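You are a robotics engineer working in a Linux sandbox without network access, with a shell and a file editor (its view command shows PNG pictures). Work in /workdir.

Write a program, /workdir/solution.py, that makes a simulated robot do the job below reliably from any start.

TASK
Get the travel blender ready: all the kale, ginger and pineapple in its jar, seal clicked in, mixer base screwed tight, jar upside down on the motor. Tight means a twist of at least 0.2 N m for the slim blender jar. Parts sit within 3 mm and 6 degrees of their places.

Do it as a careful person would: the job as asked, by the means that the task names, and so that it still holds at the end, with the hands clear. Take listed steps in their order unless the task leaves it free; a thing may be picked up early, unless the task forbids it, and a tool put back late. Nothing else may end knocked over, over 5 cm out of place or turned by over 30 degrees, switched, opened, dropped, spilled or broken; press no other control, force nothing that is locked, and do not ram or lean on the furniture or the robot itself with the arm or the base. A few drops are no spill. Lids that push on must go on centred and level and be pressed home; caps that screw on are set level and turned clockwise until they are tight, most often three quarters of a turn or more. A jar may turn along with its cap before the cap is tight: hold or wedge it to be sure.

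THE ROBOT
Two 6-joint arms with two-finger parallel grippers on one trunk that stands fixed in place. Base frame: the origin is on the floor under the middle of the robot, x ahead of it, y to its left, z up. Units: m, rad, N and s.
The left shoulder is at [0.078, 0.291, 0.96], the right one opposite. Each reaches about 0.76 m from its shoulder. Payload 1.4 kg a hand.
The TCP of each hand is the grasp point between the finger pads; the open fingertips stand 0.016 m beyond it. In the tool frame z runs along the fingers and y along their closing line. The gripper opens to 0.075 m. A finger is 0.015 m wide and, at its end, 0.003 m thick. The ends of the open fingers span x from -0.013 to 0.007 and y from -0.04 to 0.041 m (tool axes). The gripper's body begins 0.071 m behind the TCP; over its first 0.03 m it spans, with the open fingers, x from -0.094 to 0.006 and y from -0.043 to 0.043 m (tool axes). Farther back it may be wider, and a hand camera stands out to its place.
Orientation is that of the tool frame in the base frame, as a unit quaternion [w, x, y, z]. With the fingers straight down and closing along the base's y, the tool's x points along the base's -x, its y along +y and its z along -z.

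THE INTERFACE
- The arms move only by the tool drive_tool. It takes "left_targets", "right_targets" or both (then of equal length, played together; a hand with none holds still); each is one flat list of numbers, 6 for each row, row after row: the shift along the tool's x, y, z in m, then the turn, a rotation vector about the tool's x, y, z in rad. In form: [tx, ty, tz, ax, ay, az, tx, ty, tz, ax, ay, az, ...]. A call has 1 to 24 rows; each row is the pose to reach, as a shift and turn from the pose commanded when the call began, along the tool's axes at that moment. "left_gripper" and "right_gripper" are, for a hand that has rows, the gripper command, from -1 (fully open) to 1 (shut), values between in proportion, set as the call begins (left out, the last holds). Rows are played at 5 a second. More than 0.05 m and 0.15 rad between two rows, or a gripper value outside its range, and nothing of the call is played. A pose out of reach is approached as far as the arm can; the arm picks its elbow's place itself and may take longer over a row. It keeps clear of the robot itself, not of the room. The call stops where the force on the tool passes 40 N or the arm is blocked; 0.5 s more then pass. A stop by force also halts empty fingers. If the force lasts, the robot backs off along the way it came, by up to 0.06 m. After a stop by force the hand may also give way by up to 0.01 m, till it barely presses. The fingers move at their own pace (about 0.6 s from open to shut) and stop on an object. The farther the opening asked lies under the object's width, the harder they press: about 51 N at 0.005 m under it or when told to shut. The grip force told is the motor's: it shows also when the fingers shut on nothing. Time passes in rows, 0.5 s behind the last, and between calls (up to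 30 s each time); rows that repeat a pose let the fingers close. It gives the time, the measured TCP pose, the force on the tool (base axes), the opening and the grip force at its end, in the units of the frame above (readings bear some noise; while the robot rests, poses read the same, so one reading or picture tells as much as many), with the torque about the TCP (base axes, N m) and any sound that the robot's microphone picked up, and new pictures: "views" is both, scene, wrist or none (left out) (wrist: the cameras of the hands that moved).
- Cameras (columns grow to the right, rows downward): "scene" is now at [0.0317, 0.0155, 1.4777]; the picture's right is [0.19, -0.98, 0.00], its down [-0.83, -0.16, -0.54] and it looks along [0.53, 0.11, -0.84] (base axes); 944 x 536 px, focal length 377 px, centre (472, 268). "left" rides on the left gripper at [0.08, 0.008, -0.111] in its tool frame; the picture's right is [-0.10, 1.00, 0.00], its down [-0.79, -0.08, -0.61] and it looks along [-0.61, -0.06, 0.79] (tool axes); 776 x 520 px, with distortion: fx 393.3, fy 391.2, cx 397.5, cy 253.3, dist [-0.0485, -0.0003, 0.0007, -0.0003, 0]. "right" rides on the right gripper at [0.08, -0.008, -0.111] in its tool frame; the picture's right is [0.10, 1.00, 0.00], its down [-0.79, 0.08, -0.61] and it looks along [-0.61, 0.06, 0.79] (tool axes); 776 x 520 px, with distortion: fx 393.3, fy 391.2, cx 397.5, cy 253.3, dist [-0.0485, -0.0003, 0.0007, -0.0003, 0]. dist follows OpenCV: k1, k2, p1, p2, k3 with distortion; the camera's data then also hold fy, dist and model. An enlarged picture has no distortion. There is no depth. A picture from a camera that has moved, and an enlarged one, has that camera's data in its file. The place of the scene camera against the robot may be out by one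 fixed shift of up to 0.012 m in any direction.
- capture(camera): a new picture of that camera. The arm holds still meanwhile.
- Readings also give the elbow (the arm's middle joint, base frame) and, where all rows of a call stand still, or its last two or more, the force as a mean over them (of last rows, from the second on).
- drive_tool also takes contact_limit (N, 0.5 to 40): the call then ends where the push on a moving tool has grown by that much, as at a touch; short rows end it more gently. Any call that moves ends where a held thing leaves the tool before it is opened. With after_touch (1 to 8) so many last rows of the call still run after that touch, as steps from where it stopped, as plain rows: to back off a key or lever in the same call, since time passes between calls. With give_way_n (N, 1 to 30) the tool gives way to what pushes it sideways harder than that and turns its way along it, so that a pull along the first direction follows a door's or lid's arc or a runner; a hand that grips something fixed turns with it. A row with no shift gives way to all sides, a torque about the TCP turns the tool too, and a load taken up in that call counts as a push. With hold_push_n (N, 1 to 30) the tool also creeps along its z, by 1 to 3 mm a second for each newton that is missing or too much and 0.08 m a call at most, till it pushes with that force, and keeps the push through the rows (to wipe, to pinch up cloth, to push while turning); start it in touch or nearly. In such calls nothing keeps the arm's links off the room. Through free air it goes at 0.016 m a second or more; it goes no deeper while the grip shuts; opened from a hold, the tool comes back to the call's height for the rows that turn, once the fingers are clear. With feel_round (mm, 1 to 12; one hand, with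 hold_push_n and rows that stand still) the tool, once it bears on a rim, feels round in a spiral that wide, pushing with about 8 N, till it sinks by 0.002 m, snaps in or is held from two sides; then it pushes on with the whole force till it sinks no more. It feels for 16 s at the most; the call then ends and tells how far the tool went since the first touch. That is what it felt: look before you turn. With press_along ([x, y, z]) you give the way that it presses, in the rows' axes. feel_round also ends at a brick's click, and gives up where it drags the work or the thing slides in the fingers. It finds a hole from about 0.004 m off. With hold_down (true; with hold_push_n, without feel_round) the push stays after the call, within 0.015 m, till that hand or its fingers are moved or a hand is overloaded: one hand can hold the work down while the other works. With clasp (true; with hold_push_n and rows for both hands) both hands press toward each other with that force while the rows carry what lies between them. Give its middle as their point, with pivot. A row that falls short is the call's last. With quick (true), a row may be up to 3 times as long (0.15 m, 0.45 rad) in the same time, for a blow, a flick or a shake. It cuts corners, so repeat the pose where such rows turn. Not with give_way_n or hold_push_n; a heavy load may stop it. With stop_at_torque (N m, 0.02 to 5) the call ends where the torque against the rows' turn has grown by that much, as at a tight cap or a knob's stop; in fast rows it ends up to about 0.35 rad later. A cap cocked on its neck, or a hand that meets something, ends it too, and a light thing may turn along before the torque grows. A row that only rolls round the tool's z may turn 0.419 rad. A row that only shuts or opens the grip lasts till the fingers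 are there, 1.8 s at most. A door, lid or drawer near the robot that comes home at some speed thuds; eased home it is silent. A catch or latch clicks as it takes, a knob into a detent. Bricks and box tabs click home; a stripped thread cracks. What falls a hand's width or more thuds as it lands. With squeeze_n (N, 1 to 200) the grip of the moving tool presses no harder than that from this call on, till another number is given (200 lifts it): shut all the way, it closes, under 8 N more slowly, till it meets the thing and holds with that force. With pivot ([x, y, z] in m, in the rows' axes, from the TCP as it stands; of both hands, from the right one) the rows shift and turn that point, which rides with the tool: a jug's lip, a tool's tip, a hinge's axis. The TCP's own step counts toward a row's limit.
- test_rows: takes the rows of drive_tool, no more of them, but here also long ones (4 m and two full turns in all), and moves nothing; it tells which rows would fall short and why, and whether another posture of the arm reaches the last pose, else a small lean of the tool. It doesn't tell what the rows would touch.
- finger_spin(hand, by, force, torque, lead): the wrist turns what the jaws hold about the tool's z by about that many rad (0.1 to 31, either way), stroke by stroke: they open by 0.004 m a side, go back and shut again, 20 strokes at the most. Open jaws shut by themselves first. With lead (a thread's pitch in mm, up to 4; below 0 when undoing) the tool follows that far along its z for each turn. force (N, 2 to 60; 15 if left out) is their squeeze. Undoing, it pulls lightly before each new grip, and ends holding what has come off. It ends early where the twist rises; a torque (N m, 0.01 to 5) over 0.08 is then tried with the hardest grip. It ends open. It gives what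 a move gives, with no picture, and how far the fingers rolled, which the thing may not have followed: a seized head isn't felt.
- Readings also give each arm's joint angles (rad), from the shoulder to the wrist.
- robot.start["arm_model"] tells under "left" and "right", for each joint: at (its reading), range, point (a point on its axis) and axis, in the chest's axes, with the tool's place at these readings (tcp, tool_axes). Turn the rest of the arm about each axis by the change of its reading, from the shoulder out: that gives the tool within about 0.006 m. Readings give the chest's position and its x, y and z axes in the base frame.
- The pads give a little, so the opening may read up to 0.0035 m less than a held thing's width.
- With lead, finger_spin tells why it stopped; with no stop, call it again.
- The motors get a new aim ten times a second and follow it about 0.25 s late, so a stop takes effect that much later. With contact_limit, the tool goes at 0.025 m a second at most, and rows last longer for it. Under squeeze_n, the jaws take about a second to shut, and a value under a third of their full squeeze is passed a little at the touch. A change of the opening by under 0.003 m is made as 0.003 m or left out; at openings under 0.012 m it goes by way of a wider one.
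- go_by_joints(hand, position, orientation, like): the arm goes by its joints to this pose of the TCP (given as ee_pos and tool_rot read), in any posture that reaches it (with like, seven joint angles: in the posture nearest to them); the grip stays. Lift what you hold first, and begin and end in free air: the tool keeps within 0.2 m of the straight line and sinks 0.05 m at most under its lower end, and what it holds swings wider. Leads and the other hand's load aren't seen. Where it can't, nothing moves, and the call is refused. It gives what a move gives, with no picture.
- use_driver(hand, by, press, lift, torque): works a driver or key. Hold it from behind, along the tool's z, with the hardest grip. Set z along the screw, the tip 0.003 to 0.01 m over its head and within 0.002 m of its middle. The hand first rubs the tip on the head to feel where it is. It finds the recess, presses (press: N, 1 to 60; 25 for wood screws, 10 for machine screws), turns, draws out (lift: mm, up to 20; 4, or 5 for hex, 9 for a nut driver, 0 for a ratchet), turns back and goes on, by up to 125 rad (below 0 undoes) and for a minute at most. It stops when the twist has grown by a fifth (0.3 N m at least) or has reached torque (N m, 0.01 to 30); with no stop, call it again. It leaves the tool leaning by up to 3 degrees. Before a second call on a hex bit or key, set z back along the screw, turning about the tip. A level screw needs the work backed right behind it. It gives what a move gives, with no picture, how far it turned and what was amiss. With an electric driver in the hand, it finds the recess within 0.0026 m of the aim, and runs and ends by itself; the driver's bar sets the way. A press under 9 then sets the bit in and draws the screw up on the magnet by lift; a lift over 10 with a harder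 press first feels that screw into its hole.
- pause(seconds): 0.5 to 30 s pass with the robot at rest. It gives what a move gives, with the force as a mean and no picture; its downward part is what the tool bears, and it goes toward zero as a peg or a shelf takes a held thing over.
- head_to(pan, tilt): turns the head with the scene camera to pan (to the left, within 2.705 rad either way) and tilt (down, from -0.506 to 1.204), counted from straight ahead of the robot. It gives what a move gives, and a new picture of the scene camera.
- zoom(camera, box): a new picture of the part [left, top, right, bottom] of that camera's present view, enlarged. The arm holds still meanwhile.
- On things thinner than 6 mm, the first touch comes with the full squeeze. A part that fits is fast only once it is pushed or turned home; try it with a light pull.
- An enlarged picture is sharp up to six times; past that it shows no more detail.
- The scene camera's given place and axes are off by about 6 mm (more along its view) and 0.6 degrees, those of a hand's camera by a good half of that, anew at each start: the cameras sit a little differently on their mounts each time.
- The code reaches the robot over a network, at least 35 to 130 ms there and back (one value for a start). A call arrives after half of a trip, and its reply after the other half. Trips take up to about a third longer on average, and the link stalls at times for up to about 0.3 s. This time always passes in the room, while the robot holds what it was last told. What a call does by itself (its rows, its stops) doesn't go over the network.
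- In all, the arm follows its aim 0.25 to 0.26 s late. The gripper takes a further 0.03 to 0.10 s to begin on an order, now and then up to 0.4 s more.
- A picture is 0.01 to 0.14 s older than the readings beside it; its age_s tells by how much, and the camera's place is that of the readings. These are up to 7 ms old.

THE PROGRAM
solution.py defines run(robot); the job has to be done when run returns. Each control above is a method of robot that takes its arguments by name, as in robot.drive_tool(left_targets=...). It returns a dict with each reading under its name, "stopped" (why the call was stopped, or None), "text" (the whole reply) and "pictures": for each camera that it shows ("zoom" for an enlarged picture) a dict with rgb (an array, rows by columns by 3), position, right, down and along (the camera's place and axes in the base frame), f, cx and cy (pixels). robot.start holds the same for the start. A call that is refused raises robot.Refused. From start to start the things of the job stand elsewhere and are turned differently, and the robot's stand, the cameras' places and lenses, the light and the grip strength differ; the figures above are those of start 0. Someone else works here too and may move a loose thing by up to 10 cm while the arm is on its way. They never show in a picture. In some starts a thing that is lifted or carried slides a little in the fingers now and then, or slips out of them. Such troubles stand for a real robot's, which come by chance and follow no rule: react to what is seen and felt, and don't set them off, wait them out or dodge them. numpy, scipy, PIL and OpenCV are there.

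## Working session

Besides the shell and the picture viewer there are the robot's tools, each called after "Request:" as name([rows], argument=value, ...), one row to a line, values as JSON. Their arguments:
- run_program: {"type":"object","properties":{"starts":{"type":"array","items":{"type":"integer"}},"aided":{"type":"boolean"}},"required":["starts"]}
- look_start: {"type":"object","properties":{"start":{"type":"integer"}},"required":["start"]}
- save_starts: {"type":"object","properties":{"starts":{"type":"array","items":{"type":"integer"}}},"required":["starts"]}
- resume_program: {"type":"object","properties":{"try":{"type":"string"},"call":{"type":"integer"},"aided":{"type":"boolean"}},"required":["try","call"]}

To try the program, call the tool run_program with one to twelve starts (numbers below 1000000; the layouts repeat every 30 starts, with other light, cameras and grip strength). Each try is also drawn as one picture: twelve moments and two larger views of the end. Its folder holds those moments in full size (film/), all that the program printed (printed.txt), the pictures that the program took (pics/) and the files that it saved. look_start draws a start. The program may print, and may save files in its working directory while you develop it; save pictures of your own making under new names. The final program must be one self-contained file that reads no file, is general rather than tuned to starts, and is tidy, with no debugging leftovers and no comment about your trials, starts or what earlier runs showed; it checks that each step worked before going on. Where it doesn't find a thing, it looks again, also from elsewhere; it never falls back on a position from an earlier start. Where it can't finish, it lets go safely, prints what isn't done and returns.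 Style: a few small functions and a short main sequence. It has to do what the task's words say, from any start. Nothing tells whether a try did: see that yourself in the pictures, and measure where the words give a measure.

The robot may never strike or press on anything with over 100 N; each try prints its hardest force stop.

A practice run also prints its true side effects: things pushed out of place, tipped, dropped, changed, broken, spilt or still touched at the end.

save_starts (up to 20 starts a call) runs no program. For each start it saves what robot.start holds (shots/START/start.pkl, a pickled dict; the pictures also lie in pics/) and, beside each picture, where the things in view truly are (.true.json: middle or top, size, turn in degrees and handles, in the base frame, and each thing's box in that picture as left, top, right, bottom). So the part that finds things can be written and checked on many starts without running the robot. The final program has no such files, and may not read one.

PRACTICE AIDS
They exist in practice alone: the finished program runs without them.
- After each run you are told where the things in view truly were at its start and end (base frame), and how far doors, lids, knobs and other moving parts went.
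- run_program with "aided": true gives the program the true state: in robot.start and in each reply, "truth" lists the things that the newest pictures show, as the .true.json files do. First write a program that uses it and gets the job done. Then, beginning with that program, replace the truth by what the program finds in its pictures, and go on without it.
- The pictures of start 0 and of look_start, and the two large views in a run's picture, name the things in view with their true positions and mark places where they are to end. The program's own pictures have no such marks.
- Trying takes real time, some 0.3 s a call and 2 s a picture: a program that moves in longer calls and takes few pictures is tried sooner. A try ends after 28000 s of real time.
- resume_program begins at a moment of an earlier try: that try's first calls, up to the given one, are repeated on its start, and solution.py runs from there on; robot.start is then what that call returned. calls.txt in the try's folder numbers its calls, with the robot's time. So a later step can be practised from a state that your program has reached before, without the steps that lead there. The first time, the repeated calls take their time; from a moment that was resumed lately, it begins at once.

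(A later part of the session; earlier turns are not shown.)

```bash
cd /workdir/dev; ls; wc -l p*.py; cat p9_steps.py
```

```text
__pycache__
bak
bak2
bak3
basic.py
build.sh
data.py
dense.py
dry.sh
e1.py
e2.py
e3.py
ed.py
fake.py
filmcrop.py
harness.py
jareval.py
jareval2.py
jareval3.py
kin.py
layouts.py
lg.sh
lib.py
p1_geometry.py
p2_views.py
p3_outlines.py
p4_room.py
p5_calibration.py
p6_motion.py
p7_looking.py
p8_handling.py
p9_steps.py
ringlog.sh
seal_only.py
sheet.py
stub.py
t_cal.py
t_design.py
t_dims.py
t_find.py
t_flex.py
t_food.py
t_ginger.py
t_kin.py
t_min.py
t_model.py
t_ortho.py
t_plat.py
t_prof.py
t_room.py
t_x.py
trial.py
truepose.py
views.py
  136 p1_geometry.py
   96 p2_views.py
   96 p3_outlines.py
  107 p4_room.py
  135 p5_calibration.py
  219 p6_motion.py
  225 p7_looking.py
  247 p8_handling.py
  348 p9_steps.py
 1609 total
# ---------------------------------------------------------------- the food

BASE_HOLD = shift(z=0.008)
ON_JAR = upside_down(BLENDER_H)
STEADYING = ANY_TURN, *GRIPS["blender"][:3]
STROKE = 1.6


def best_drop(rig, hand):
    """The pose of the tool that holds a piece just over the jar's mouth."""
    def rate(heading, slant, height):
        G = shift(*rig.the("jar").at) @ hold("kale", heading, slant, JAR_H + height, 0)[0]
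        return rig.comfort(hand, [G, LIFT @ G], GRIPS["kale"].opening) * (1.2 - 15 * height - 0.15 * slant), G

    return choose(rate, ANY_TURN, (0, 0.9), (0.012, 0.022))


def screwing(rig, spots, limit, holder, turn, *way):
    """The comfort of screwing at the spots, the grasps that hold the jar and the poses at which the other hand's strokes begin."""
    H, liking = hold("blender", *way)
    holds, firsts = shift(*spots.T) @ H, shift(*spots.T) @ spin(turn) @ ON_JAR @ BASE_HOLD
    strokes = [firsts @ spin(angle) for angle in np.linspace(0, STROKE, 4)] + [LIFT @ firsts, LIFT @ firsts @ spin(STROKE)]
    ignore = [*rig.all("jar", "blender", "base", *FOOD), *rig.held.values()]
    limit = np.minimum(np.minimum(limit, np.sign(liking)), rig.ease(OTHER[holder], strokes))
    comfort = rig.comfort(holder, [holds, holds @ BACK], FULL_OPENING, ignore, limit=limit)
    return rig.comfort(OTHER[holder], strokes, FULL_OPENING, ignore, rig.calibration.joints(holder, holds)[0], comfort), holds, firsts


def best_screwing(rig, jar):
    return either_hand(partial(screwing, rig, jar.at, float(jar.upright)), ANY_TURN, *STEADYING)


def bring_jar(rig, jar, away_from=()):
    """Stands the jar where both hands can work at it."""
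    def rate(holder, x, y, *rest):
        spots, limit = footing(rig, jar, x, y)
        limit = np.min([limit] + [norm(spots - other.at) / 0.2 - 0.4 for other in away_from], 0)
        return screwing(rig, spots, limit, holder, *rest)[0], spots

    relocate(rig, jar, insist(either_hand(rate, *WORK_AREA, ANY_TURN, *STEADYING), "stand the jar")[1])
    survey(rig)


def next_piece(rig):
    """A piece of food that is easy to take or else the easiest, with the grasp and the hand for it."""
    choices = []
    for hand, piece in sorted(product(SIDE, rig.all(*FOOD)), key=lambda pair: norm(pair[1].at - [0.1, 0.3 * SIDE[pair[0]], TABLE])):
        choices.append((*best_grasp(rig, hand, piece), hand, piece))
        if choices[-1][0] > 0.8:
            break
    return max(choices, key=lambda choice: choice[0])


def put_in(rig, G, hand, piece):
    """Drops a piece of food into the jar."""
    jar = rig.the("jar")
    (drop,) = insist(best_drop(rig, hand), "reach over the jar")
    rig.expected[piece.kind] = len(rig.all(piece.kind))
    take(rig, hand, piece, G)
    try:
        rig.travel(hand, LIFT @ drop)
        drop = confirm(rig, hand, jar) @ drop
        rig.move(hand, drop, 0.6, within=0.0012)
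        let_go(rig, hand, inv(drop) @ LIFT @ drop)
    finally:
        let_go_over_jar = not rig.holds(hand) and norm((rig.tool(hand) - drop)[:2, 3]) < 0.06
        rig.expected[piece.kind] -= int(let_go_over_jar)


def look_for_strays(rig):
    """Looks round the jar for pieces that missed it, and keeps those that a hand can get at."""
    spots = rig.room.surface(rig.room.spots())
    for _, view in zip(range(2), viewpoints(rig)):
        for kind, count in FOOD.items():
            sight(rig, view, kind, count, spots[norm(spots - rig.the("jar").at) < 0.2])
    for piece in rig.all(*FOOD):
        if max(best_grasp(rig, hand, piece)[0] for hand in SIDE) <= 0:
            print(f"Something like {piece.kind} lies out of reach beside the jar.")
            rig.things.remove(piece)


def fill_jar(rig):
    if min(best_screwing(rig, rig.the("jar"))[0], *(best_drop(rig, hand)[0] for hand in SIDE)) < 0.4:
        bring_jar(rig, rig.the("jar"))
    for _ in range(12):
        if not rig.all(*FOOD):
            look_for_strays(rig)
        if not rig.all(*FOOD):
            return
        score, G, hand, piece = next_piece(rig)
        if score > 0:
            put_in(rig, G, hand, piece)
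        elif norm(piece.at - rig.the("jar").at) < 0.15:
            bring_jar(rig, rig.the("jar"), rig.all(*FOOD))
        else:
            rig.doubted.append(piece)
            raise Failed(f"the {piece.kind} is out of reach")
    raise Failed("food is left on the table")

# ---------------------------------------------------------------- the seal


def over_base(at, heading, slant, height, behind=0.0):
    """The pose of the tool with the lowest corners of the fingertips so high over the rim of a base that stands there."""
    return shift(*(at + BASE_H * UP).T) @ spin(heading) @ pose(aim(0, slant), vector(-behind, 0, height)) @ shift(x=-0.005 * (slant > 0), z=-0.016)


def sealing(rig, at, limit, hand, heading, side):
    """How well the hand can sweep over the rim in two directions and press into the bore; and these directions."""
    across = heading + np.sign(side) * np.pi / 2
    stages = [over_base(at, way, 0, height) for way in (heading, across) for height in (0, 0.04)] + [over_base(at, heading, 0.22, -0.014, 0.007)]
    return rig.comfort(hand, stages, 0.07, rig.all("base"), limit=limit), heading, across


def best_sealing(rig, base):
    return either_hand(partial(sealing, rig, base.at, float(base.upright)), ANY_TURN, (-1, 1))


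def bring_base(rig, base):
    """Stands the base where the seal can be pressed in."""
    def rate(hand, x, y, *rest):
        spots, limit = footing(rig, base, x, y)
        return sealing(rig, spots, limit, hand, *rest)[0], spots

    relocate(rig, base, insist(either_hand(rate, *WORK_AREA, ANY_TURN, (-1, 1)), "stand the base")[1])
    survey(rig)


def examine_ring(rig, ring):
    """Looks at the ring from two sides, since it may lie on its rest, on the table or aslant between them."""
    def rate(hand, heading, slant, roll):
        G = shift(*ring.at) @ pose(aim(heading, slant, roll)) @ shift(z=-0.07)
        clear = in_sight(rig, (G @ rig.calibration.mounts[hand])[:, :3, 3], ring.at)
        return rig.comfort(hand, [G], GRIPS["ring"].opening) * np.where(clear, 1, 0.2) * (1.1 + 0.5 * (G[:, 2, 0] - np.sin(slant)) / 2), G

    hand, G = insist(either_hand(rate, ANY_TURN, (0, 1.2), (-1.7, 1.7)), "look at the ring")
    views = [close_up(rig, ring)]
    rig.travel(hand, G, GRIPS["ring"].opening)
    views.append(look(rig, hand))
    ray = (ring.at - rig.head.T[:3, 3]) / (rig.head.T[2, 3] - ring.at[2])
    fits = [fit(views, SHAPES["ring"], shift(*sink * ray) @ ring.T, [0.15, 0.15, 0, 0.004, 0.004, 0.004]) for sink in (0, REST / 2, REST)]
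    _, ring.T = max(fits, key=lambda found: found[0])
    for level in rig.room.surface(ring.at)[2] + np.array([0, REST]):
        if ring.T[2, 2] > 0.995 and abs(ring.at[2] - level) < 0.004:
            ring.T = shift(*ring.at[:2], level)
    place_rest(rig, views[0], ring)


def lay_seal(rig):
    """Takes the ring by its wall and lets it go just over the rim of the base."""
    ring, base = rig.the("ring"), rig.the("base")
    examine_ring(rig, ring)

    def rate(hand, turn, *way):
        H, liking = hold("ring", *way)
        here, there = ring.T @ H, shift(*base.at) @ shift(z=BASE_H + 0.0025 + 0.009 * abs(H[:, 2, 1])) @ spin(turn) @ H
        return rig.comfort(hand, [here, here @ BACK, LIFT @ here, there, LIFT @ there], GRIPS["ring"].opening, [ring, base]) * liking, here, there, H

    hand, here, there, H = insist(either_hand(rate, ANY_TURN, *ways_to_hold(ring)), "move the ring")
    take(rig, hand, ring, here)
    rig.expected["ring"] = 0
    there = shift(z=(there @ (inv(H) - ring.T))[2, 3]) @ there
    rig.travel(hand, LIFT @ there)
    confirm(rig, hand, base)
    check_hold(rig, hand)
    G = shift(*(base.at - (there @ ring.T)[:3, 3])[:2]) @ there
    rig.move(hand, shift(z=0.006) @ G, 0.5, within=0.001)
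    rig.move(hand, G, 0.4, within=0.001)
    let_go(rig, hand, inv(G) @ LIFT @ G)


def sweep_rim(rig, hand, base, heading):
    """Shuts the fingers just over the rim, so that a ring that hangs on it drops in."""
    rig.move(hand, over_base(base.at, heading, 0, 0.02), opening=0.072)
    for height in np.arange(-0.0025, 0.008, 0.0015):
        rig.move(hand, over_base(base.at, heading, 0, height), 0.5, within=0.0008)
        passed = rig.grip(hand, 0.049, 5) < 0.056
        rig.grip(hand, 0.068)
        if passed:
            break
    rig.move(hand, over_base(base.at, heading, 0, 0.025))


def press_seal(rig):
    """Centres the ring and presses it down the bore, with a fingertip on either side, till it clicks."""
    base = rig.the("base")
    hand, heading, across = insist(best_sealing(rig, base), "press the seal in")
    park(rig, OTHER[hand])
    rig.travel(hand, over_base(base.at, across, 0, 0.04))
    confirm(rig, hand, base)
    if not shows_ring(look(rig, hand), base):
        rig.expected["ring"] = 1
        raise Failed("the ring is not on the base")
    sweep_rim(rig, hand, base, across)
    sweep_rim(rig, hand, base, heading)
    rig.move(hand, over_base(base.at, heading, 0.22, 0.03, 0.007), opening=0.041)
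    confirm(rig, hand, base)
    rig.move(hand, over_base(base.at, heading, 0.22, 0.002, 0.007), 0.5, within=0.0007)
    for force in (10, 16, 22):
        if "snap" not in rig.heard:
            rig.press(hand, force)
    pressed = rig.tool(hand)
    rig.move(hand, shift(z=0.055) @ pressed, 0.5)
    if not measure(rig, [look(rig, hand)], base)[0]:
        rig.move(hand, shift(z=0.004) @ pressed, 0.4)
        rig.grip(hand, 0.038)
        rig.move(hand, shift(z=0.055) @ pressed, 0.5)


def fit_seal(rig):
    if "snap" not in rig.heard:
        if best_sealing(rig, rig.the("base"))[0] < 0.4:
            bring_base(rig, rig.the("base"))
        if rig.all("ring"):
            lay_seal(rig)
        press_seal(rig)
    if "snap" not in rig.heard:
        raise Failed("the seal did not click")

# ---------------------------------------------------------------- the base and the motor


def seat(rig, hand, goal, depth):
    """Lowers a held thing into a socket of that depth, to the goal but for a turn. From the rim it lifts, looks and tries again."""
    thing = rig.held[hand]
    for miss in range(4):
        check_hold(rig, hand)
        G = shift(*RANDOM.normal(0, 0.001 * miss, 2)) @ goal @ spin(bearing((inv(goal) @ rig.carried(hand).T)[:3, 0])) @ inv(thing.T)
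        rig.move(hand, shift(z=depth + 0.008) @ G, 0.5, within=0.0008)
        rig.press(hand, 5)
        short = rig.tool(hand)[2, 3] - G[2, 3]
        print("seat", (rig.tool(hand)[:3, 3] - G[:3, 3]) * 1000)
        if short < 0.6 * depth:
            return
        thing.T = inv(rig.tool(hand)) @ shift(z=depth - short) @ rig.carried(hand).T
        rig.move(hand, shift(z=0.015) @ rig.tool(hand), 0.5)
    raise Failed(f"the {thing.kind} did not go home")


def is_tight(rig, hand):
    """Twists on in small steps, till both wrists feel twice the twist that is asked for."""
    for _ in range(3):
        reply = rig.rows(hand, spin([0.05] * 3))
        print("twist", reply[hand + "_wrist_torque"], reply[OTHER[hand] + "_wrist_torque"])
        if min(reply[hand + "_wrist_torque"][2], -reply[OTHER[hand] + "_wrist_torque"][2]) > 0.45:
            return True
    return False


def stroke(rig, hand, axis=np.eye(4), **options):
    """Turns the base clockwise as far as the wrist goes, and lets go of it. It is tight if it resists right from a fresh grip."""
    before = rig.tool(hand)
    q = rig.calibration.joints(hand, before @ axis @ spin(np.linspace(0, STROKE, 21)[1:]) @ inv(axis))[0]
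    stopped = rig.rows(hand, inv(chain(hand, rig.q(hand))[-1]) @ chain(hand, q)[-1], stop_at_torque=0.35, **options)["stopped"]
    print("stroke", -offset(rig.tool(hand), before)[2], stopped)
    tight = stopped and abs(offset(rig.tool(hand), before)[2]) < STROKE / 2 and is_tight(rig, hand)
    rig.grip(hand, FULL_OPENING)
    rig.move(hand, shift(z=0.032) @ rig.tool(hand))
    return tight


def set_base_on(rig, hand):
    """Sets the base level on the jar that the other hand holds, and starts its thread. From then on the two are one thing."""
    base, jar = rig.held[hand], rig.held[OTHER[hand]]
    seat(rig, hand, shift(*rig.carried(OTHER[hand]).at) @ ON_JAR, 0.012)
    rig.held = {hand: None, OTHER[hand]: Thing("blender", jar.T)}
    rig.expected = {"motor": 1, "blender": 1}
    rig.upset.add("blender")
    stroke(rig, hand, base.T, hold_push_n=4)


def screw_base(rig):
    """One hand holds the jar on the table while the other turns the base, stroke by stroke."""
    if best_screwing(rig, rig.the("jar", "blender"))[0] < 0.2:
        bring_jar(rig, rig.the("jar", "blender"))
    for base in rig.all("base"):
        if base.lies:
            bring_base(rig, base)
    jar = rig.the("jar", "blender")
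    spot, (holder, steady, first) = jar.at, insist(best_screwing(rig, jar), "screw the base on")
    turner = OTHER[holder]
    if rig.all("base"):
        fetch(rig, turner, rig.the("base"), BASE_HOLD)
    grasp(rig, holder, jar, steady)
    G = shift(*(rig.carried(holder).at - spot)[:2]) @ first
    rig.travel(turner, shift(z=0.045) @ G)
    if rig.held[turner]:
        set_base_on(rig, turner)
    for _ in range(10):
        G = shift(*(rig.carried(holder).at - spot)[:2]) @ first
        rig.move(turner, shift(z=0.03) @ G, within=0.002, opening=FULL_OPENING)
        rig.move(turner, G, 0.6, within=0.0015)
        rig.grip(turner, 0, GRIPS["base"].squeeze)
        if stroke(rig, turner):
            park(rig, turner)
            return leave(rig, holder)
    raise Failed("the base did not come tight")


def mount(rig):
    """Hands the jar over so that it is held by its foot, and lowers its base into the motor."""
    blender, motor = rig.the("blender"), rig.the("motor")
    goal = shift(*motor.at) @ shift(z=MOTOR_H - WELL_DEPTH) @ ON_JAR

    def rate(hand, heading, slant):
        H = pose(aim(heading, slant - np.pi), vector(0, 0, 0.022)) @ shift(z=-0.002)
        G = goal @ H
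        return rig.comfort(hand, [G, G @ BACK, shift(z=0.06) @ G], FULL_OPENING, [blender]) * (1 - 0.2 * abs(slant - 0.4)), G, H

    hand, G, new_hold = insist(either_hand(rate, ANY_TURN, (0, 1.2)), "reach over the motor")
    fetch(rig, hand, blender, new_hold)
    rig.travel(hand, shift(z=0.06) @ G)
    goal = confirm(rig, hand, motor) @ goal
    seat(rig, hand, goal, WELL_DEPTH)
    let_go(rig, hand)
    rig.things.append(Thing("blender", goal))
    park(rig)
    if not measure(rig, [close_up(rig, rig.the("blender"))], rig.the("blender"))[0]:
        raise Failed("the jar does not stand on the motor")

# ---------------------------------------------------------------- the job


def attempt(rig, step):
    """Does a step, beginning anew with free hands and a fresh look whenever something goes wrong."""
    for _ in range(8):
        try:
            if step is not calibrate:
                free_hands(rig)
                survey(rig)
            step(rig)
            return True
        except Failed as failure:
            print(f"Trying again, since {failure}.")
    return False


def run(robot):
    rig = Rig(robot)
    steps = [(calibrate, "finding the table"), (fill_jar, "filling the jar"), (fit_seal, "clicking the seal in"),
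             (screw_base, "screwing the base tight"), (mount, "setting the jar on the motor")]
    while steps and attempt(rig, steps[0][0]):
        steps.pop(0)
    if steps:
        print("Not done: " + ", ".join(name for _, name in steps) + ".")
        if rig.room:
            with suppress(Failed):
                free_hands(rig)
```

```bash
cd /workdir/dev; cat p1_geometry.py p2_views.py p3_outlines.py
```

```text
"""Gets the travel blender ready: food in the jar, seal clicked in, base screwed on, jar on the motor.

The head camera maps the grain of the table. Every picture of a hand camera is matched to that map,
which calibrates both arms and all three cameras; the things are then measured by their outlines.
"""
from collections import namedtuple
from contextlib import suppress
from functools import partial
from itertools import product

import cv2
import numpy as np
from scipy.ndimage import uniform_filter1d
from scipy.spatial.transform import Rotation

# ---------------------------------------------------------------- geometry and the arms' kinematics

UP = np.array([0.0, 0.0, 1.0])
SIDE = {"left": 1.0, "right": -1.0}
OTHER = {"left": "right", "right": "left"}
UPPER_ARM, FOREARM, FOREARM_BEND, WRIST_LINK = 0.264, 0.2522, 0.2402, 0.0739
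WRIST_IN_TOOL = np.array([-0.0441, 0.0, -0.1663])
LOW = np.array([-2.583, -1.536, 0.035, -1.536, 0.035, -2.059])
HIGH = np.array([3.019, 2.059, 3.054, 1.536, 3.107, 2.059])
PARK = np.array([0.0, -0.9, 2.0, 0.2, np.pi / 2, 0.0])
FULL_OPENING = 0.075
RANDOM = np.random.default_rng(0)


class Failed(Exception):
    """A step did not work."""


def norm(v):
    return np.linalg.norm(v, axis=-1)


def unit(v):
    return v / norm(v)[..., None]


def vector(x, y, z):
    return np.stack(np.broadcast_arrays(x, y, z), -1).astype(float)


def rot(v):
    v = np.array(v, float)
    return Rotation.from_rotvec(v.reshape(-1, 3)).as_matrix().reshape(v.shape[:-1] + (3, 3))


def rotvec(R):
    return Rotation.from_matrix(R.reshape(-1, 3, 3).copy()).as_rotvec().reshape(R.shape[:-2] + (3,))


def pose(R=np.eye(3), p=(0, 0, 0)):
    T = np.zeros(np.broadcast_shapes(R.shape[:-2], np.shape(p)[:-1]) + (4, 4))
    T[..., :3, :3], T[..., :3, 3], T[..., 3, 3] = R, p, 1
    return T


def shift(x=0.0, y=0.0, z=0.0):
    return pose(p=vector(x, y, z))


def twist(x, about=np.zeros(3)):
    """The pose that turns by x[:3] about a point and shifts by x[3:]."""
    R = rot(x[..., :3])
    return pose(R, about - R @ about + x[..., 3:])


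def spin(angle):
    return pose(rot(vector(0, 0, angle)))


def nudge(T, x):
    """T turned about its own origin by x[:3] and shifted by x[3:], both in the base's axes."""
    return pose(rot(x[..., :3]) @ T[..., :3, :3], T[..., :3, 3] + x[..., 3:])


def offset(A, B):
    """The nudge that takes B to A."""
    return np.concatenate([rotvec(A[..., :3, :3] @ np.swapaxes(B[..., :3, :3], -1, -2)), A[..., :3, 3] - B[..., :3, 3]], -1)


def bearing(v):
    return np.arctan2(v[..., 1], v[..., 0])


def apply(T, points):
    return np.asarray(points) @ np.swapaxes(T[..., :3, :3], -1, -2) + (T[:3, 3] if T.ndim == 2 else T[..., None, :3, 3])


inv = np.linalg.inv


def upside_down(height):
    return pose(rot([np.pi, 0, 0]), [0, 0, height])


def aim(heading, slant, roll=0.0):
    """Tool axes with the fingers `slant` from straight down toward `heading`, rolled about themselves."""
    return rot(vector(0, 0, heading)) @ rot(vector(0, np.pi - slant, 0)) @ rot(vector(0, 0, roll))


def between(A, B, count):
    """`count` evenly spaced poses on the straight way from A to B, ending with B."""
    return nudge(A, np.linspace(0, offset(B, A), count + 1)[1:])


def chain(hand, q):
    """The poses of the upper arm, the forearm, the wrist link and the tool at the joint angles q."""
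    s, q = SIDE[hand], np.moveaxis(q, -1, 0)
    upper = pose(rot(vector(0, 0, -s * q[0])), [0.06, 0.3 * s, 0.96]) @ pose(rot(vector(0, q[1], 0)), [0.02, 0, 0])
    fore = upper @ pose(rot(vector(0, q[2] - FOREARM_BEND, 0)), [0, 0, UPPER_ARM])
    wrist = fore @ pose(rot(vector(0, q[3] + FOREARM_BEND, 0)), [0, 0, FOREARM])
    swing = rot(vector(s * (np.pi / 2 - q[4]), 0, 0)) @ rot(vector(0, 0, -s * q[5]))
    return upper, fore, wrist, wrist @ pose(swing, [0, 0, WRIST_LINK]) @ pose(p=-WRIST_IN_TOOL)


def joints(hand, T):
    """The joint angles for tool poses, and the elbow's margin to full stretch (below 0: out of reach)."""
    s = SIDE[hand]
    wrist = T[..., :3, 3] + T[..., :3, :3] @ WRIST_IN_TOOL - [0.06, 0.3 * s, 0.96]
    heading = bearing(wrist)
    R = rot(vector(0, 0, -heading)) @ T[..., :3, :3]
    pitch = (np.arctan2(R[..., 0, 2], R[..., 2, 2]) + 1) % (2 * np.pi) - 1
    swing = np.arcsin(np.clip(R[..., 1, 2], -1, 1))
    roll = np.arctan2(R[..., 1, 0], R[..., 1, 1])
    x = norm(wrist[..., :2]) - 0.02 - WRIST_LINK * np.sin(pitch)
    z = wrist[..., 2] - WRIST_LINK * np.cos(pitch)
    cosine = (x * x + z * z - UPPER_ARM ** 2 - FOREARM ** 2) / (2 * UPPER_ARM * FOREARM)
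    bend = np.arccos(np.clip(cosine, -1, 1))
    lift = np.arctan2(x, z) - np.arctan2(FOREARM * np.sin(bend), UPPER_ARM + FOREARM * np.cos(bend))
    elbow = bend + FOREARM_BEND
    return np.stack([-s * heading, lift, elbow, pitch - lift - elbow, np.pi / 2 + s * swing, -s * roll], -1), 2 * (0.985 - cosine)

# ---------------------------------------------------------------- pictures

TABLE = 0.74


def blur(image, sigma):
    return cv2.GaussianBlur(image.astype(np.float32), (0, 0), sigma)


def grow(mask, radius):
    """The mask widened by so many pixels, or narrowed if the radius is below 0."""
    disc = cv2.getStructuringElement(cv2.MORPH_ELLIPSE, (2 * abs(radius) + 1,) * 2)
    return (cv2.dilate if radius > 0 else cv2.erode)(mask.astype(np.uint8), disc) > 0


def grid(low, high, step, z=TABLE):
    """Points that fill a level rectangle; rows run along x and columns along y."""
    return vector(np.arange(low[0], high[0], step)[:, None], np.arange(low[1], high[1], step), z)


def camera_pose(picture):
    return pose(rot(rotvec(np.transpose([picture[axis] for axis in ("right", "down", "along")]))), picture["position"])


def stitch(pictures):
    """One picture of the whole table from the head camera's picture and enlarged parts of it."""
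    f, centre = pictures[-1]["f"], pictures[-1]["f"] * np.array([1.05, 0.5])
    rgb = np.zeros((*np.int32(2 * centre[::-1]), 3), np.uint8)
    for part in pictures:
        k = f / part["f"]
        move = np.c_[k * np.eye(2), centre - 0.5 - k * (np.array([part["cx"], part["cy"]]) - 0.5)]
        cv2.warpAffine(part["rgb"], move, rgb.shape[1::-1], rgb, borderMode=cv2.BORDER_TRANSPARENT)
    return {"rgb": rgb, "f": f, "cx": centre[0], "cy": centre[1]}


def ramp(x, low, high):
    return np.clip((x - low) / (high - low), 0, 1)


def wood_colour(tint, typical):
    """The commonest tint near the typical one."""
    for radius in (0.2, 0.12, 0.08):
        typical = np.median(np.r_[tint[norm((tint - typical) * [1, 1.6]) < radius], [typical] * 300], 0)
    return typical


# Maps that make a material stand out, from log brightness and from yellowness and redness beside the table's wood.
MAPS = {
    "light": lambda light, yellow, red: light,
    "edge": lambda light, yellow, red: light / 0.12,
    "tan edge": lambda light, yellow, red: np.where(grow((abs(yellow) > 0.3) | (abs(red) > 0.17), 2), np.nan, light / 0.15),
    "tan": lambda light, yellow, red: np.where(grow((abs(yellow) > 0.3) | (abs(red) > 0.17), 2), np.nan, yellow / 0.06),
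    "dark": lambda light, yellow, red: -light / 0.4,
    "haze": lambda light, yellow, red: np.where(grow((abs(yellow) > 0.33) | (abs(red) > 0.22), 1), np.nan, -yellow / 0.07),
    "shade": lambda light, yellow, red: np.where(grow((yellow > -0.25) | (abs(red + 0.25) > 0.15) | (light < 4.1), 1), np.nan, -light / 0.1),
    "wood": lambda light, yellow, red: grow((abs(blur(yellow, 1.5)) < 0.16) & (abs(blur(red, 1.5)) < 0.08), -2),
    "grey": lambda light, yellow, red: ramp(yellow, -0.15, -0.35) * ramp(red, -0.45, -0.38),
    "green": lambda light, yellow, red: 2 * ramp(red, -0.05, -0.3) * ramp(yellow, -0.45, -0.3),
    "yellow": lambda light, yellow, red: 2 * ramp(yellow, 0.05, 0.35) * ramp(red, 0.2, 0.08),
    "teal": lambda light, yellow, red: 2 * ramp(red, -0.03, -0.35) * ramp(yellow, -0.1, -0.3),
    "orange": lambda light, yellow, red: 2 * ramp(red, 0.12, 0.45) * ramp(yellow, 0.0, 0.15),
}


class View:
    """A picture with its lens and the camera's pose."""

    def __init__(self, picture, T, wood=(0.54, 0.28)):
        self.T, self.rgb, self.maps = T, picture["rgb"], {}
        self.f = np.float32([picture["f"], picture.get("fy", picture["f"])])
        self.centre = np.float32([picture["cx"], picture["cy"]]) - 0.5
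        self.dist = np.float32(picture.get("dist", np.zeros(5)))
        r, g, b = cv2.split(blur(self.rgb, 0.7) + 6)
        yellow, red = np.log(r * g / b ** 2) / 2, np.log(r / g)
        self.wood = wood_colour(np.c_[yellow[::4, ::4].ravel(), red[::4, ::4].ravel()], wood).tolist()
        self.channels = np.log((r + g + b) / 3), yellow - self.wood[0], red - self.wood[1]

    def map(self, name):
        if name not in self.maps:
            self.maps = dict(list(self.maps.items())[-2:], **{name: np.asarray(MAPS[name](*self.channels), np.float32)})
        return self.maps[name]

    def project(self, points, T=None):
        into = np.float32(inv(self.T if T is None else T))
        x, y, z = (into[:3, :3] @ np.float32(points).reshape(-1, 3).T + into[:3, 3:]).reshape(3, *points.shape[:-1])
        x, y = x / np.maximum(z, 1e-4), y / np.maximum(z, 1e-4)
        if self.dist.any():
            k1, k2, p1, p2, _ = self.dist
            r2 = np.minimum(x * x + y * y, 3)
            k = 1 + k1 * r2 + k2 * r2 * r2 + 2 * p1 * y + 2 * p2 * x
            x, y = k * x + p2 * r2, k * y + p1 * r2
        return np.stack([x * self.f[0] + self.centre[0], y * self.f[1] + self.centre[1]], -1)

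    def sample(self, name, points, T=None, outside=0.0):
        """A map's values where a two-dimensional array of points shows."""
        return cv2.remap(self.map(name), self.project(points, T).clip(-9, 9999), None, cv2.INTER_LINEAR, borderValue=outside)
# ---------------------------------------------------------------- finding things by their outlines


def lathe(*profile):
    """Points on circles about z, each given as radius and height."""
    angles = np.linspace(0, 2 * np.pi, 48, endpoint=False)
    return np.concatenate([vector(r * np.cos(angles), r * np.sin(angles), z) for r, z in profile])


def block(x, y, z, rounding=0.0005, at=(0, 0, 0)):
    """Points on a box with rounded edges that stands on the given point."""
    ways = unit(np.mgrid[-5:6:2, -5:6:2, -5:6:2].reshape(3, -1).T)
    return np.sign(ways) * (vector(x, y, z) / 2 - rounding) + ways * rounding + [0, 0, z / 2] + at


BITE, BOARD = 0.023, 0.012
REST, PLATE, RAIL_LENGTH, RAIL_WIDTH, RAILS = 0.015, 0.004, 0.07, 0.008, (-0.012, 0.012)
RING_R, RING_HOLE, RING_H = 0.0266, 0.0209, 0.004
BASE_R, BASE_H, BASE_FLOOR = 0.03, 0.036, 0.018
JAR_R, JAR_H, NECK_R, NECK_H = 0.03, 0.155, 0.0265, 0.018
MOTOR_R, MOTOR_H, WELL_DEPTH = 0.048, 0.102, 0.02
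BLENDER_H = JAR_H + BASE_FLOOR + RING_H
JAR, MOUTH = lathe((JAR_R - 0.002, 0), (JAR_R, 0.003), (JAR_R, JAR_H - NECK_H), (NECK_R, JAR_H)), lathe((NECK_R, JAR_H))

# Each thing is a list of convex parts: points on it, the map in which it stands out, and its weight (below 0: a hole).
SHAPES = {
    "kale": [(block(0.024, 0.024, 0.024, 0.009), "green", 1)],
    "ginger": [(block(0.022, 0.021, 0.022, 0.009), name, weight) for name, weight in (("tan edge", 1), ("tan", 0.5))],
    "pineapple": [(block(BITE, BITE, BITE, 0.0025), "yellow", 1)],
    "ring": [(lathe((RING_R, 0), (RING_R, RING_H)), "orange", 1), (lathe((RING_HOLE - 0.001, RING_H / 2)), "orange", -0.5)],
    "base": [(lathe((BASE_R - 0.0015, 0), (BASE_R - 0.0005, BASE_H)), "teal", 1)],
    "jar": [(JAR * [0.93, 0.93, 1], "haze", 1), (JAR, "edge", 0.7), (MOUTH, "haze", 0.3)],
    "blender": [(lathe((BASE_R, BLENDER_H - BASE_H), (BASE_R - 0.001, BLENDER_H - 0.001)), "teal", 1), (JAR, "edge", 0.5)],
    "motor": [(lathe((0.0388, 0.081), (0.0367, MOTOR_H)), "dark", 1), (lathe((MOTOR_R, 0), (MOTOR_R, 0.008), (0.0367, MOTOR_H)), "dark", 0.7)],
    "rest": [(block(0.072, 0.08, PLATE), "edge", 1)] + [(block(RAIL_LENGTH, RAIL_WIDTH, REST - PLATE, at=(0, y, PLATE)), "edge", 1) for y in RAILS],
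    "board": [(np.concatenate([lathe((0.015, 0), (0.015, BOARD)) + (x, y, 0) for x in (-0.1, 0.1) for y in (-0.06, 0.06)]), "edge", 1)],
}
JAR_FROM_CLOSE_BY = [(JAR, "haze", 1), (JAR, "edge", 0.7), (MOUTH, "haze", 0.7), (MOUTH, "edge", 0.7), (JAR * [0.93, 0.93, 1], "shade", 1)]


def outline(cloud, eye, count):
    """Evenly spread points on the silhouette of a convex cloud, and the outward direction at each."""
    rays = cloud - eye
    axes = np.linalg.svd(rays.mean(0)[None])[2]
    flat = rays @ axes[1:].T / abs(rays @ axes[:1].T)
    hull = cv2.convexHull(flat.astype(np.float32), returnPoints=False)[:, 0]
    hull = np.r_[hull, hull[0]]
    length = np.r_[0, np.cumsum(norm(np.diff(flat[hull], axis=0)))]
    along = np.linspace(0, length[-1], count, endpoint=False)
    points = np.transpose([np.interp(along, length, c) for c in cloud[hull].T])
    out = unit(np.cross(np.diff(cloud[hull], axis=0)[np.searchsorted(length, along, "right") - 1], points - eye))
    return points, out * np.sign(np.sum(out * (points - cloud.mean(0))))


def contrast(view, shape, T, poses, width=0.0, count=80):
    """How well the picture shows the shape's outline, as it is at T, at each of the poses: from 0 to 1."""
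    eye = apply(inv(T), view.T[:3, 3])
    total = 0
    for cloud, name, weight in shape:
        points, out = outline(cloud, eye, count)
        out *= np.maximum(width, 1.8 * norm(points - eye) / view.f[0])[:, None]
        step = np.subtract(*(view.sample(name, apply(poses, points + side * out), outside=np.nan) for side in (-1, 1)))
        step = np.tanh(np.nan_to_num(step))
        if name == "edge":
            step = uniform_filter1d(step, count // 10, mode="wrap")
        total = total + weight * (abs(step) if "edge" in name else step).mean(-1)
    return total / sum(abs(part[2]) for part in shape)


def fit(views, shape, T, spread, frame=None):
    """The score and the pose near T at which the outline suits the views best. The spread is that of turns and shifts in the frame."""
    frame = shift(*apply(T, shape[0][0].mean(0))) if frame is None else frame
    x, scatter, inside = np.zeros(6), np.array(spread, float), inv(frame) @ T
    for _ in range(9):
        tries = x + scatter * RANDOM.normal(size=(100 * np.count_nonzero(spread), 6))
        poses = frame @ twist(tries) @ inside
        width = 0.6 * apply(poses, shape[0][0].mean(0)[None]).std(0).max()
        scores = np.mean([contrast(view, shape, T, poses, width) for view in views], 0) - 0.002 * norm(tries / np.add(spread, 1e-9)) ** 2
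        best = tries[np.argsort(-scores)[:len(tries) // 12]]
        x, scatter = best.mean(0), np.minimum(0.35 * scatter + best.std(0), 0.8 * scatter)
        T = frame @ twist(x) @ inside
    return np.mean([contrast(view, shape, T, T[None]) for view in views]), T


def search(view, kind, spots, count=1, yaws=None, posture=np.eye(4)):
    """The best few places among the spots for a thing, as score and pose, the best first."""
    shape, eye = SHAPES[kind], view.T[:3, 3]
    poses = shift(*spots.T) @ spin(bearing(spots - eye) if yaws is None else RANDOM.uniform(*yaws, len(spots))) @ posture
    middle = poses[norm(spots - spots.mean(0)).argmin()]
    scores = np.concatenate([contrast(view, shape, middle, part, 0.004, 32) for part in np.array_split(poses, len(poses) // 9000 + 1)])
    found = []
    while len(found) < count + 2 and scores.max() > 0.08:
        best = scores.argmax()
        found.append(fit([view], shape, poses[best], [0, 0, 0 if yaws is None else np.ptp(yaws) / 5, 0.004, 0.004, 0]))
        scores[norm(spots - spots[best]) < 0.02] = 0
    return sorted(found, key=lambda f: -f[0])[:count]
```

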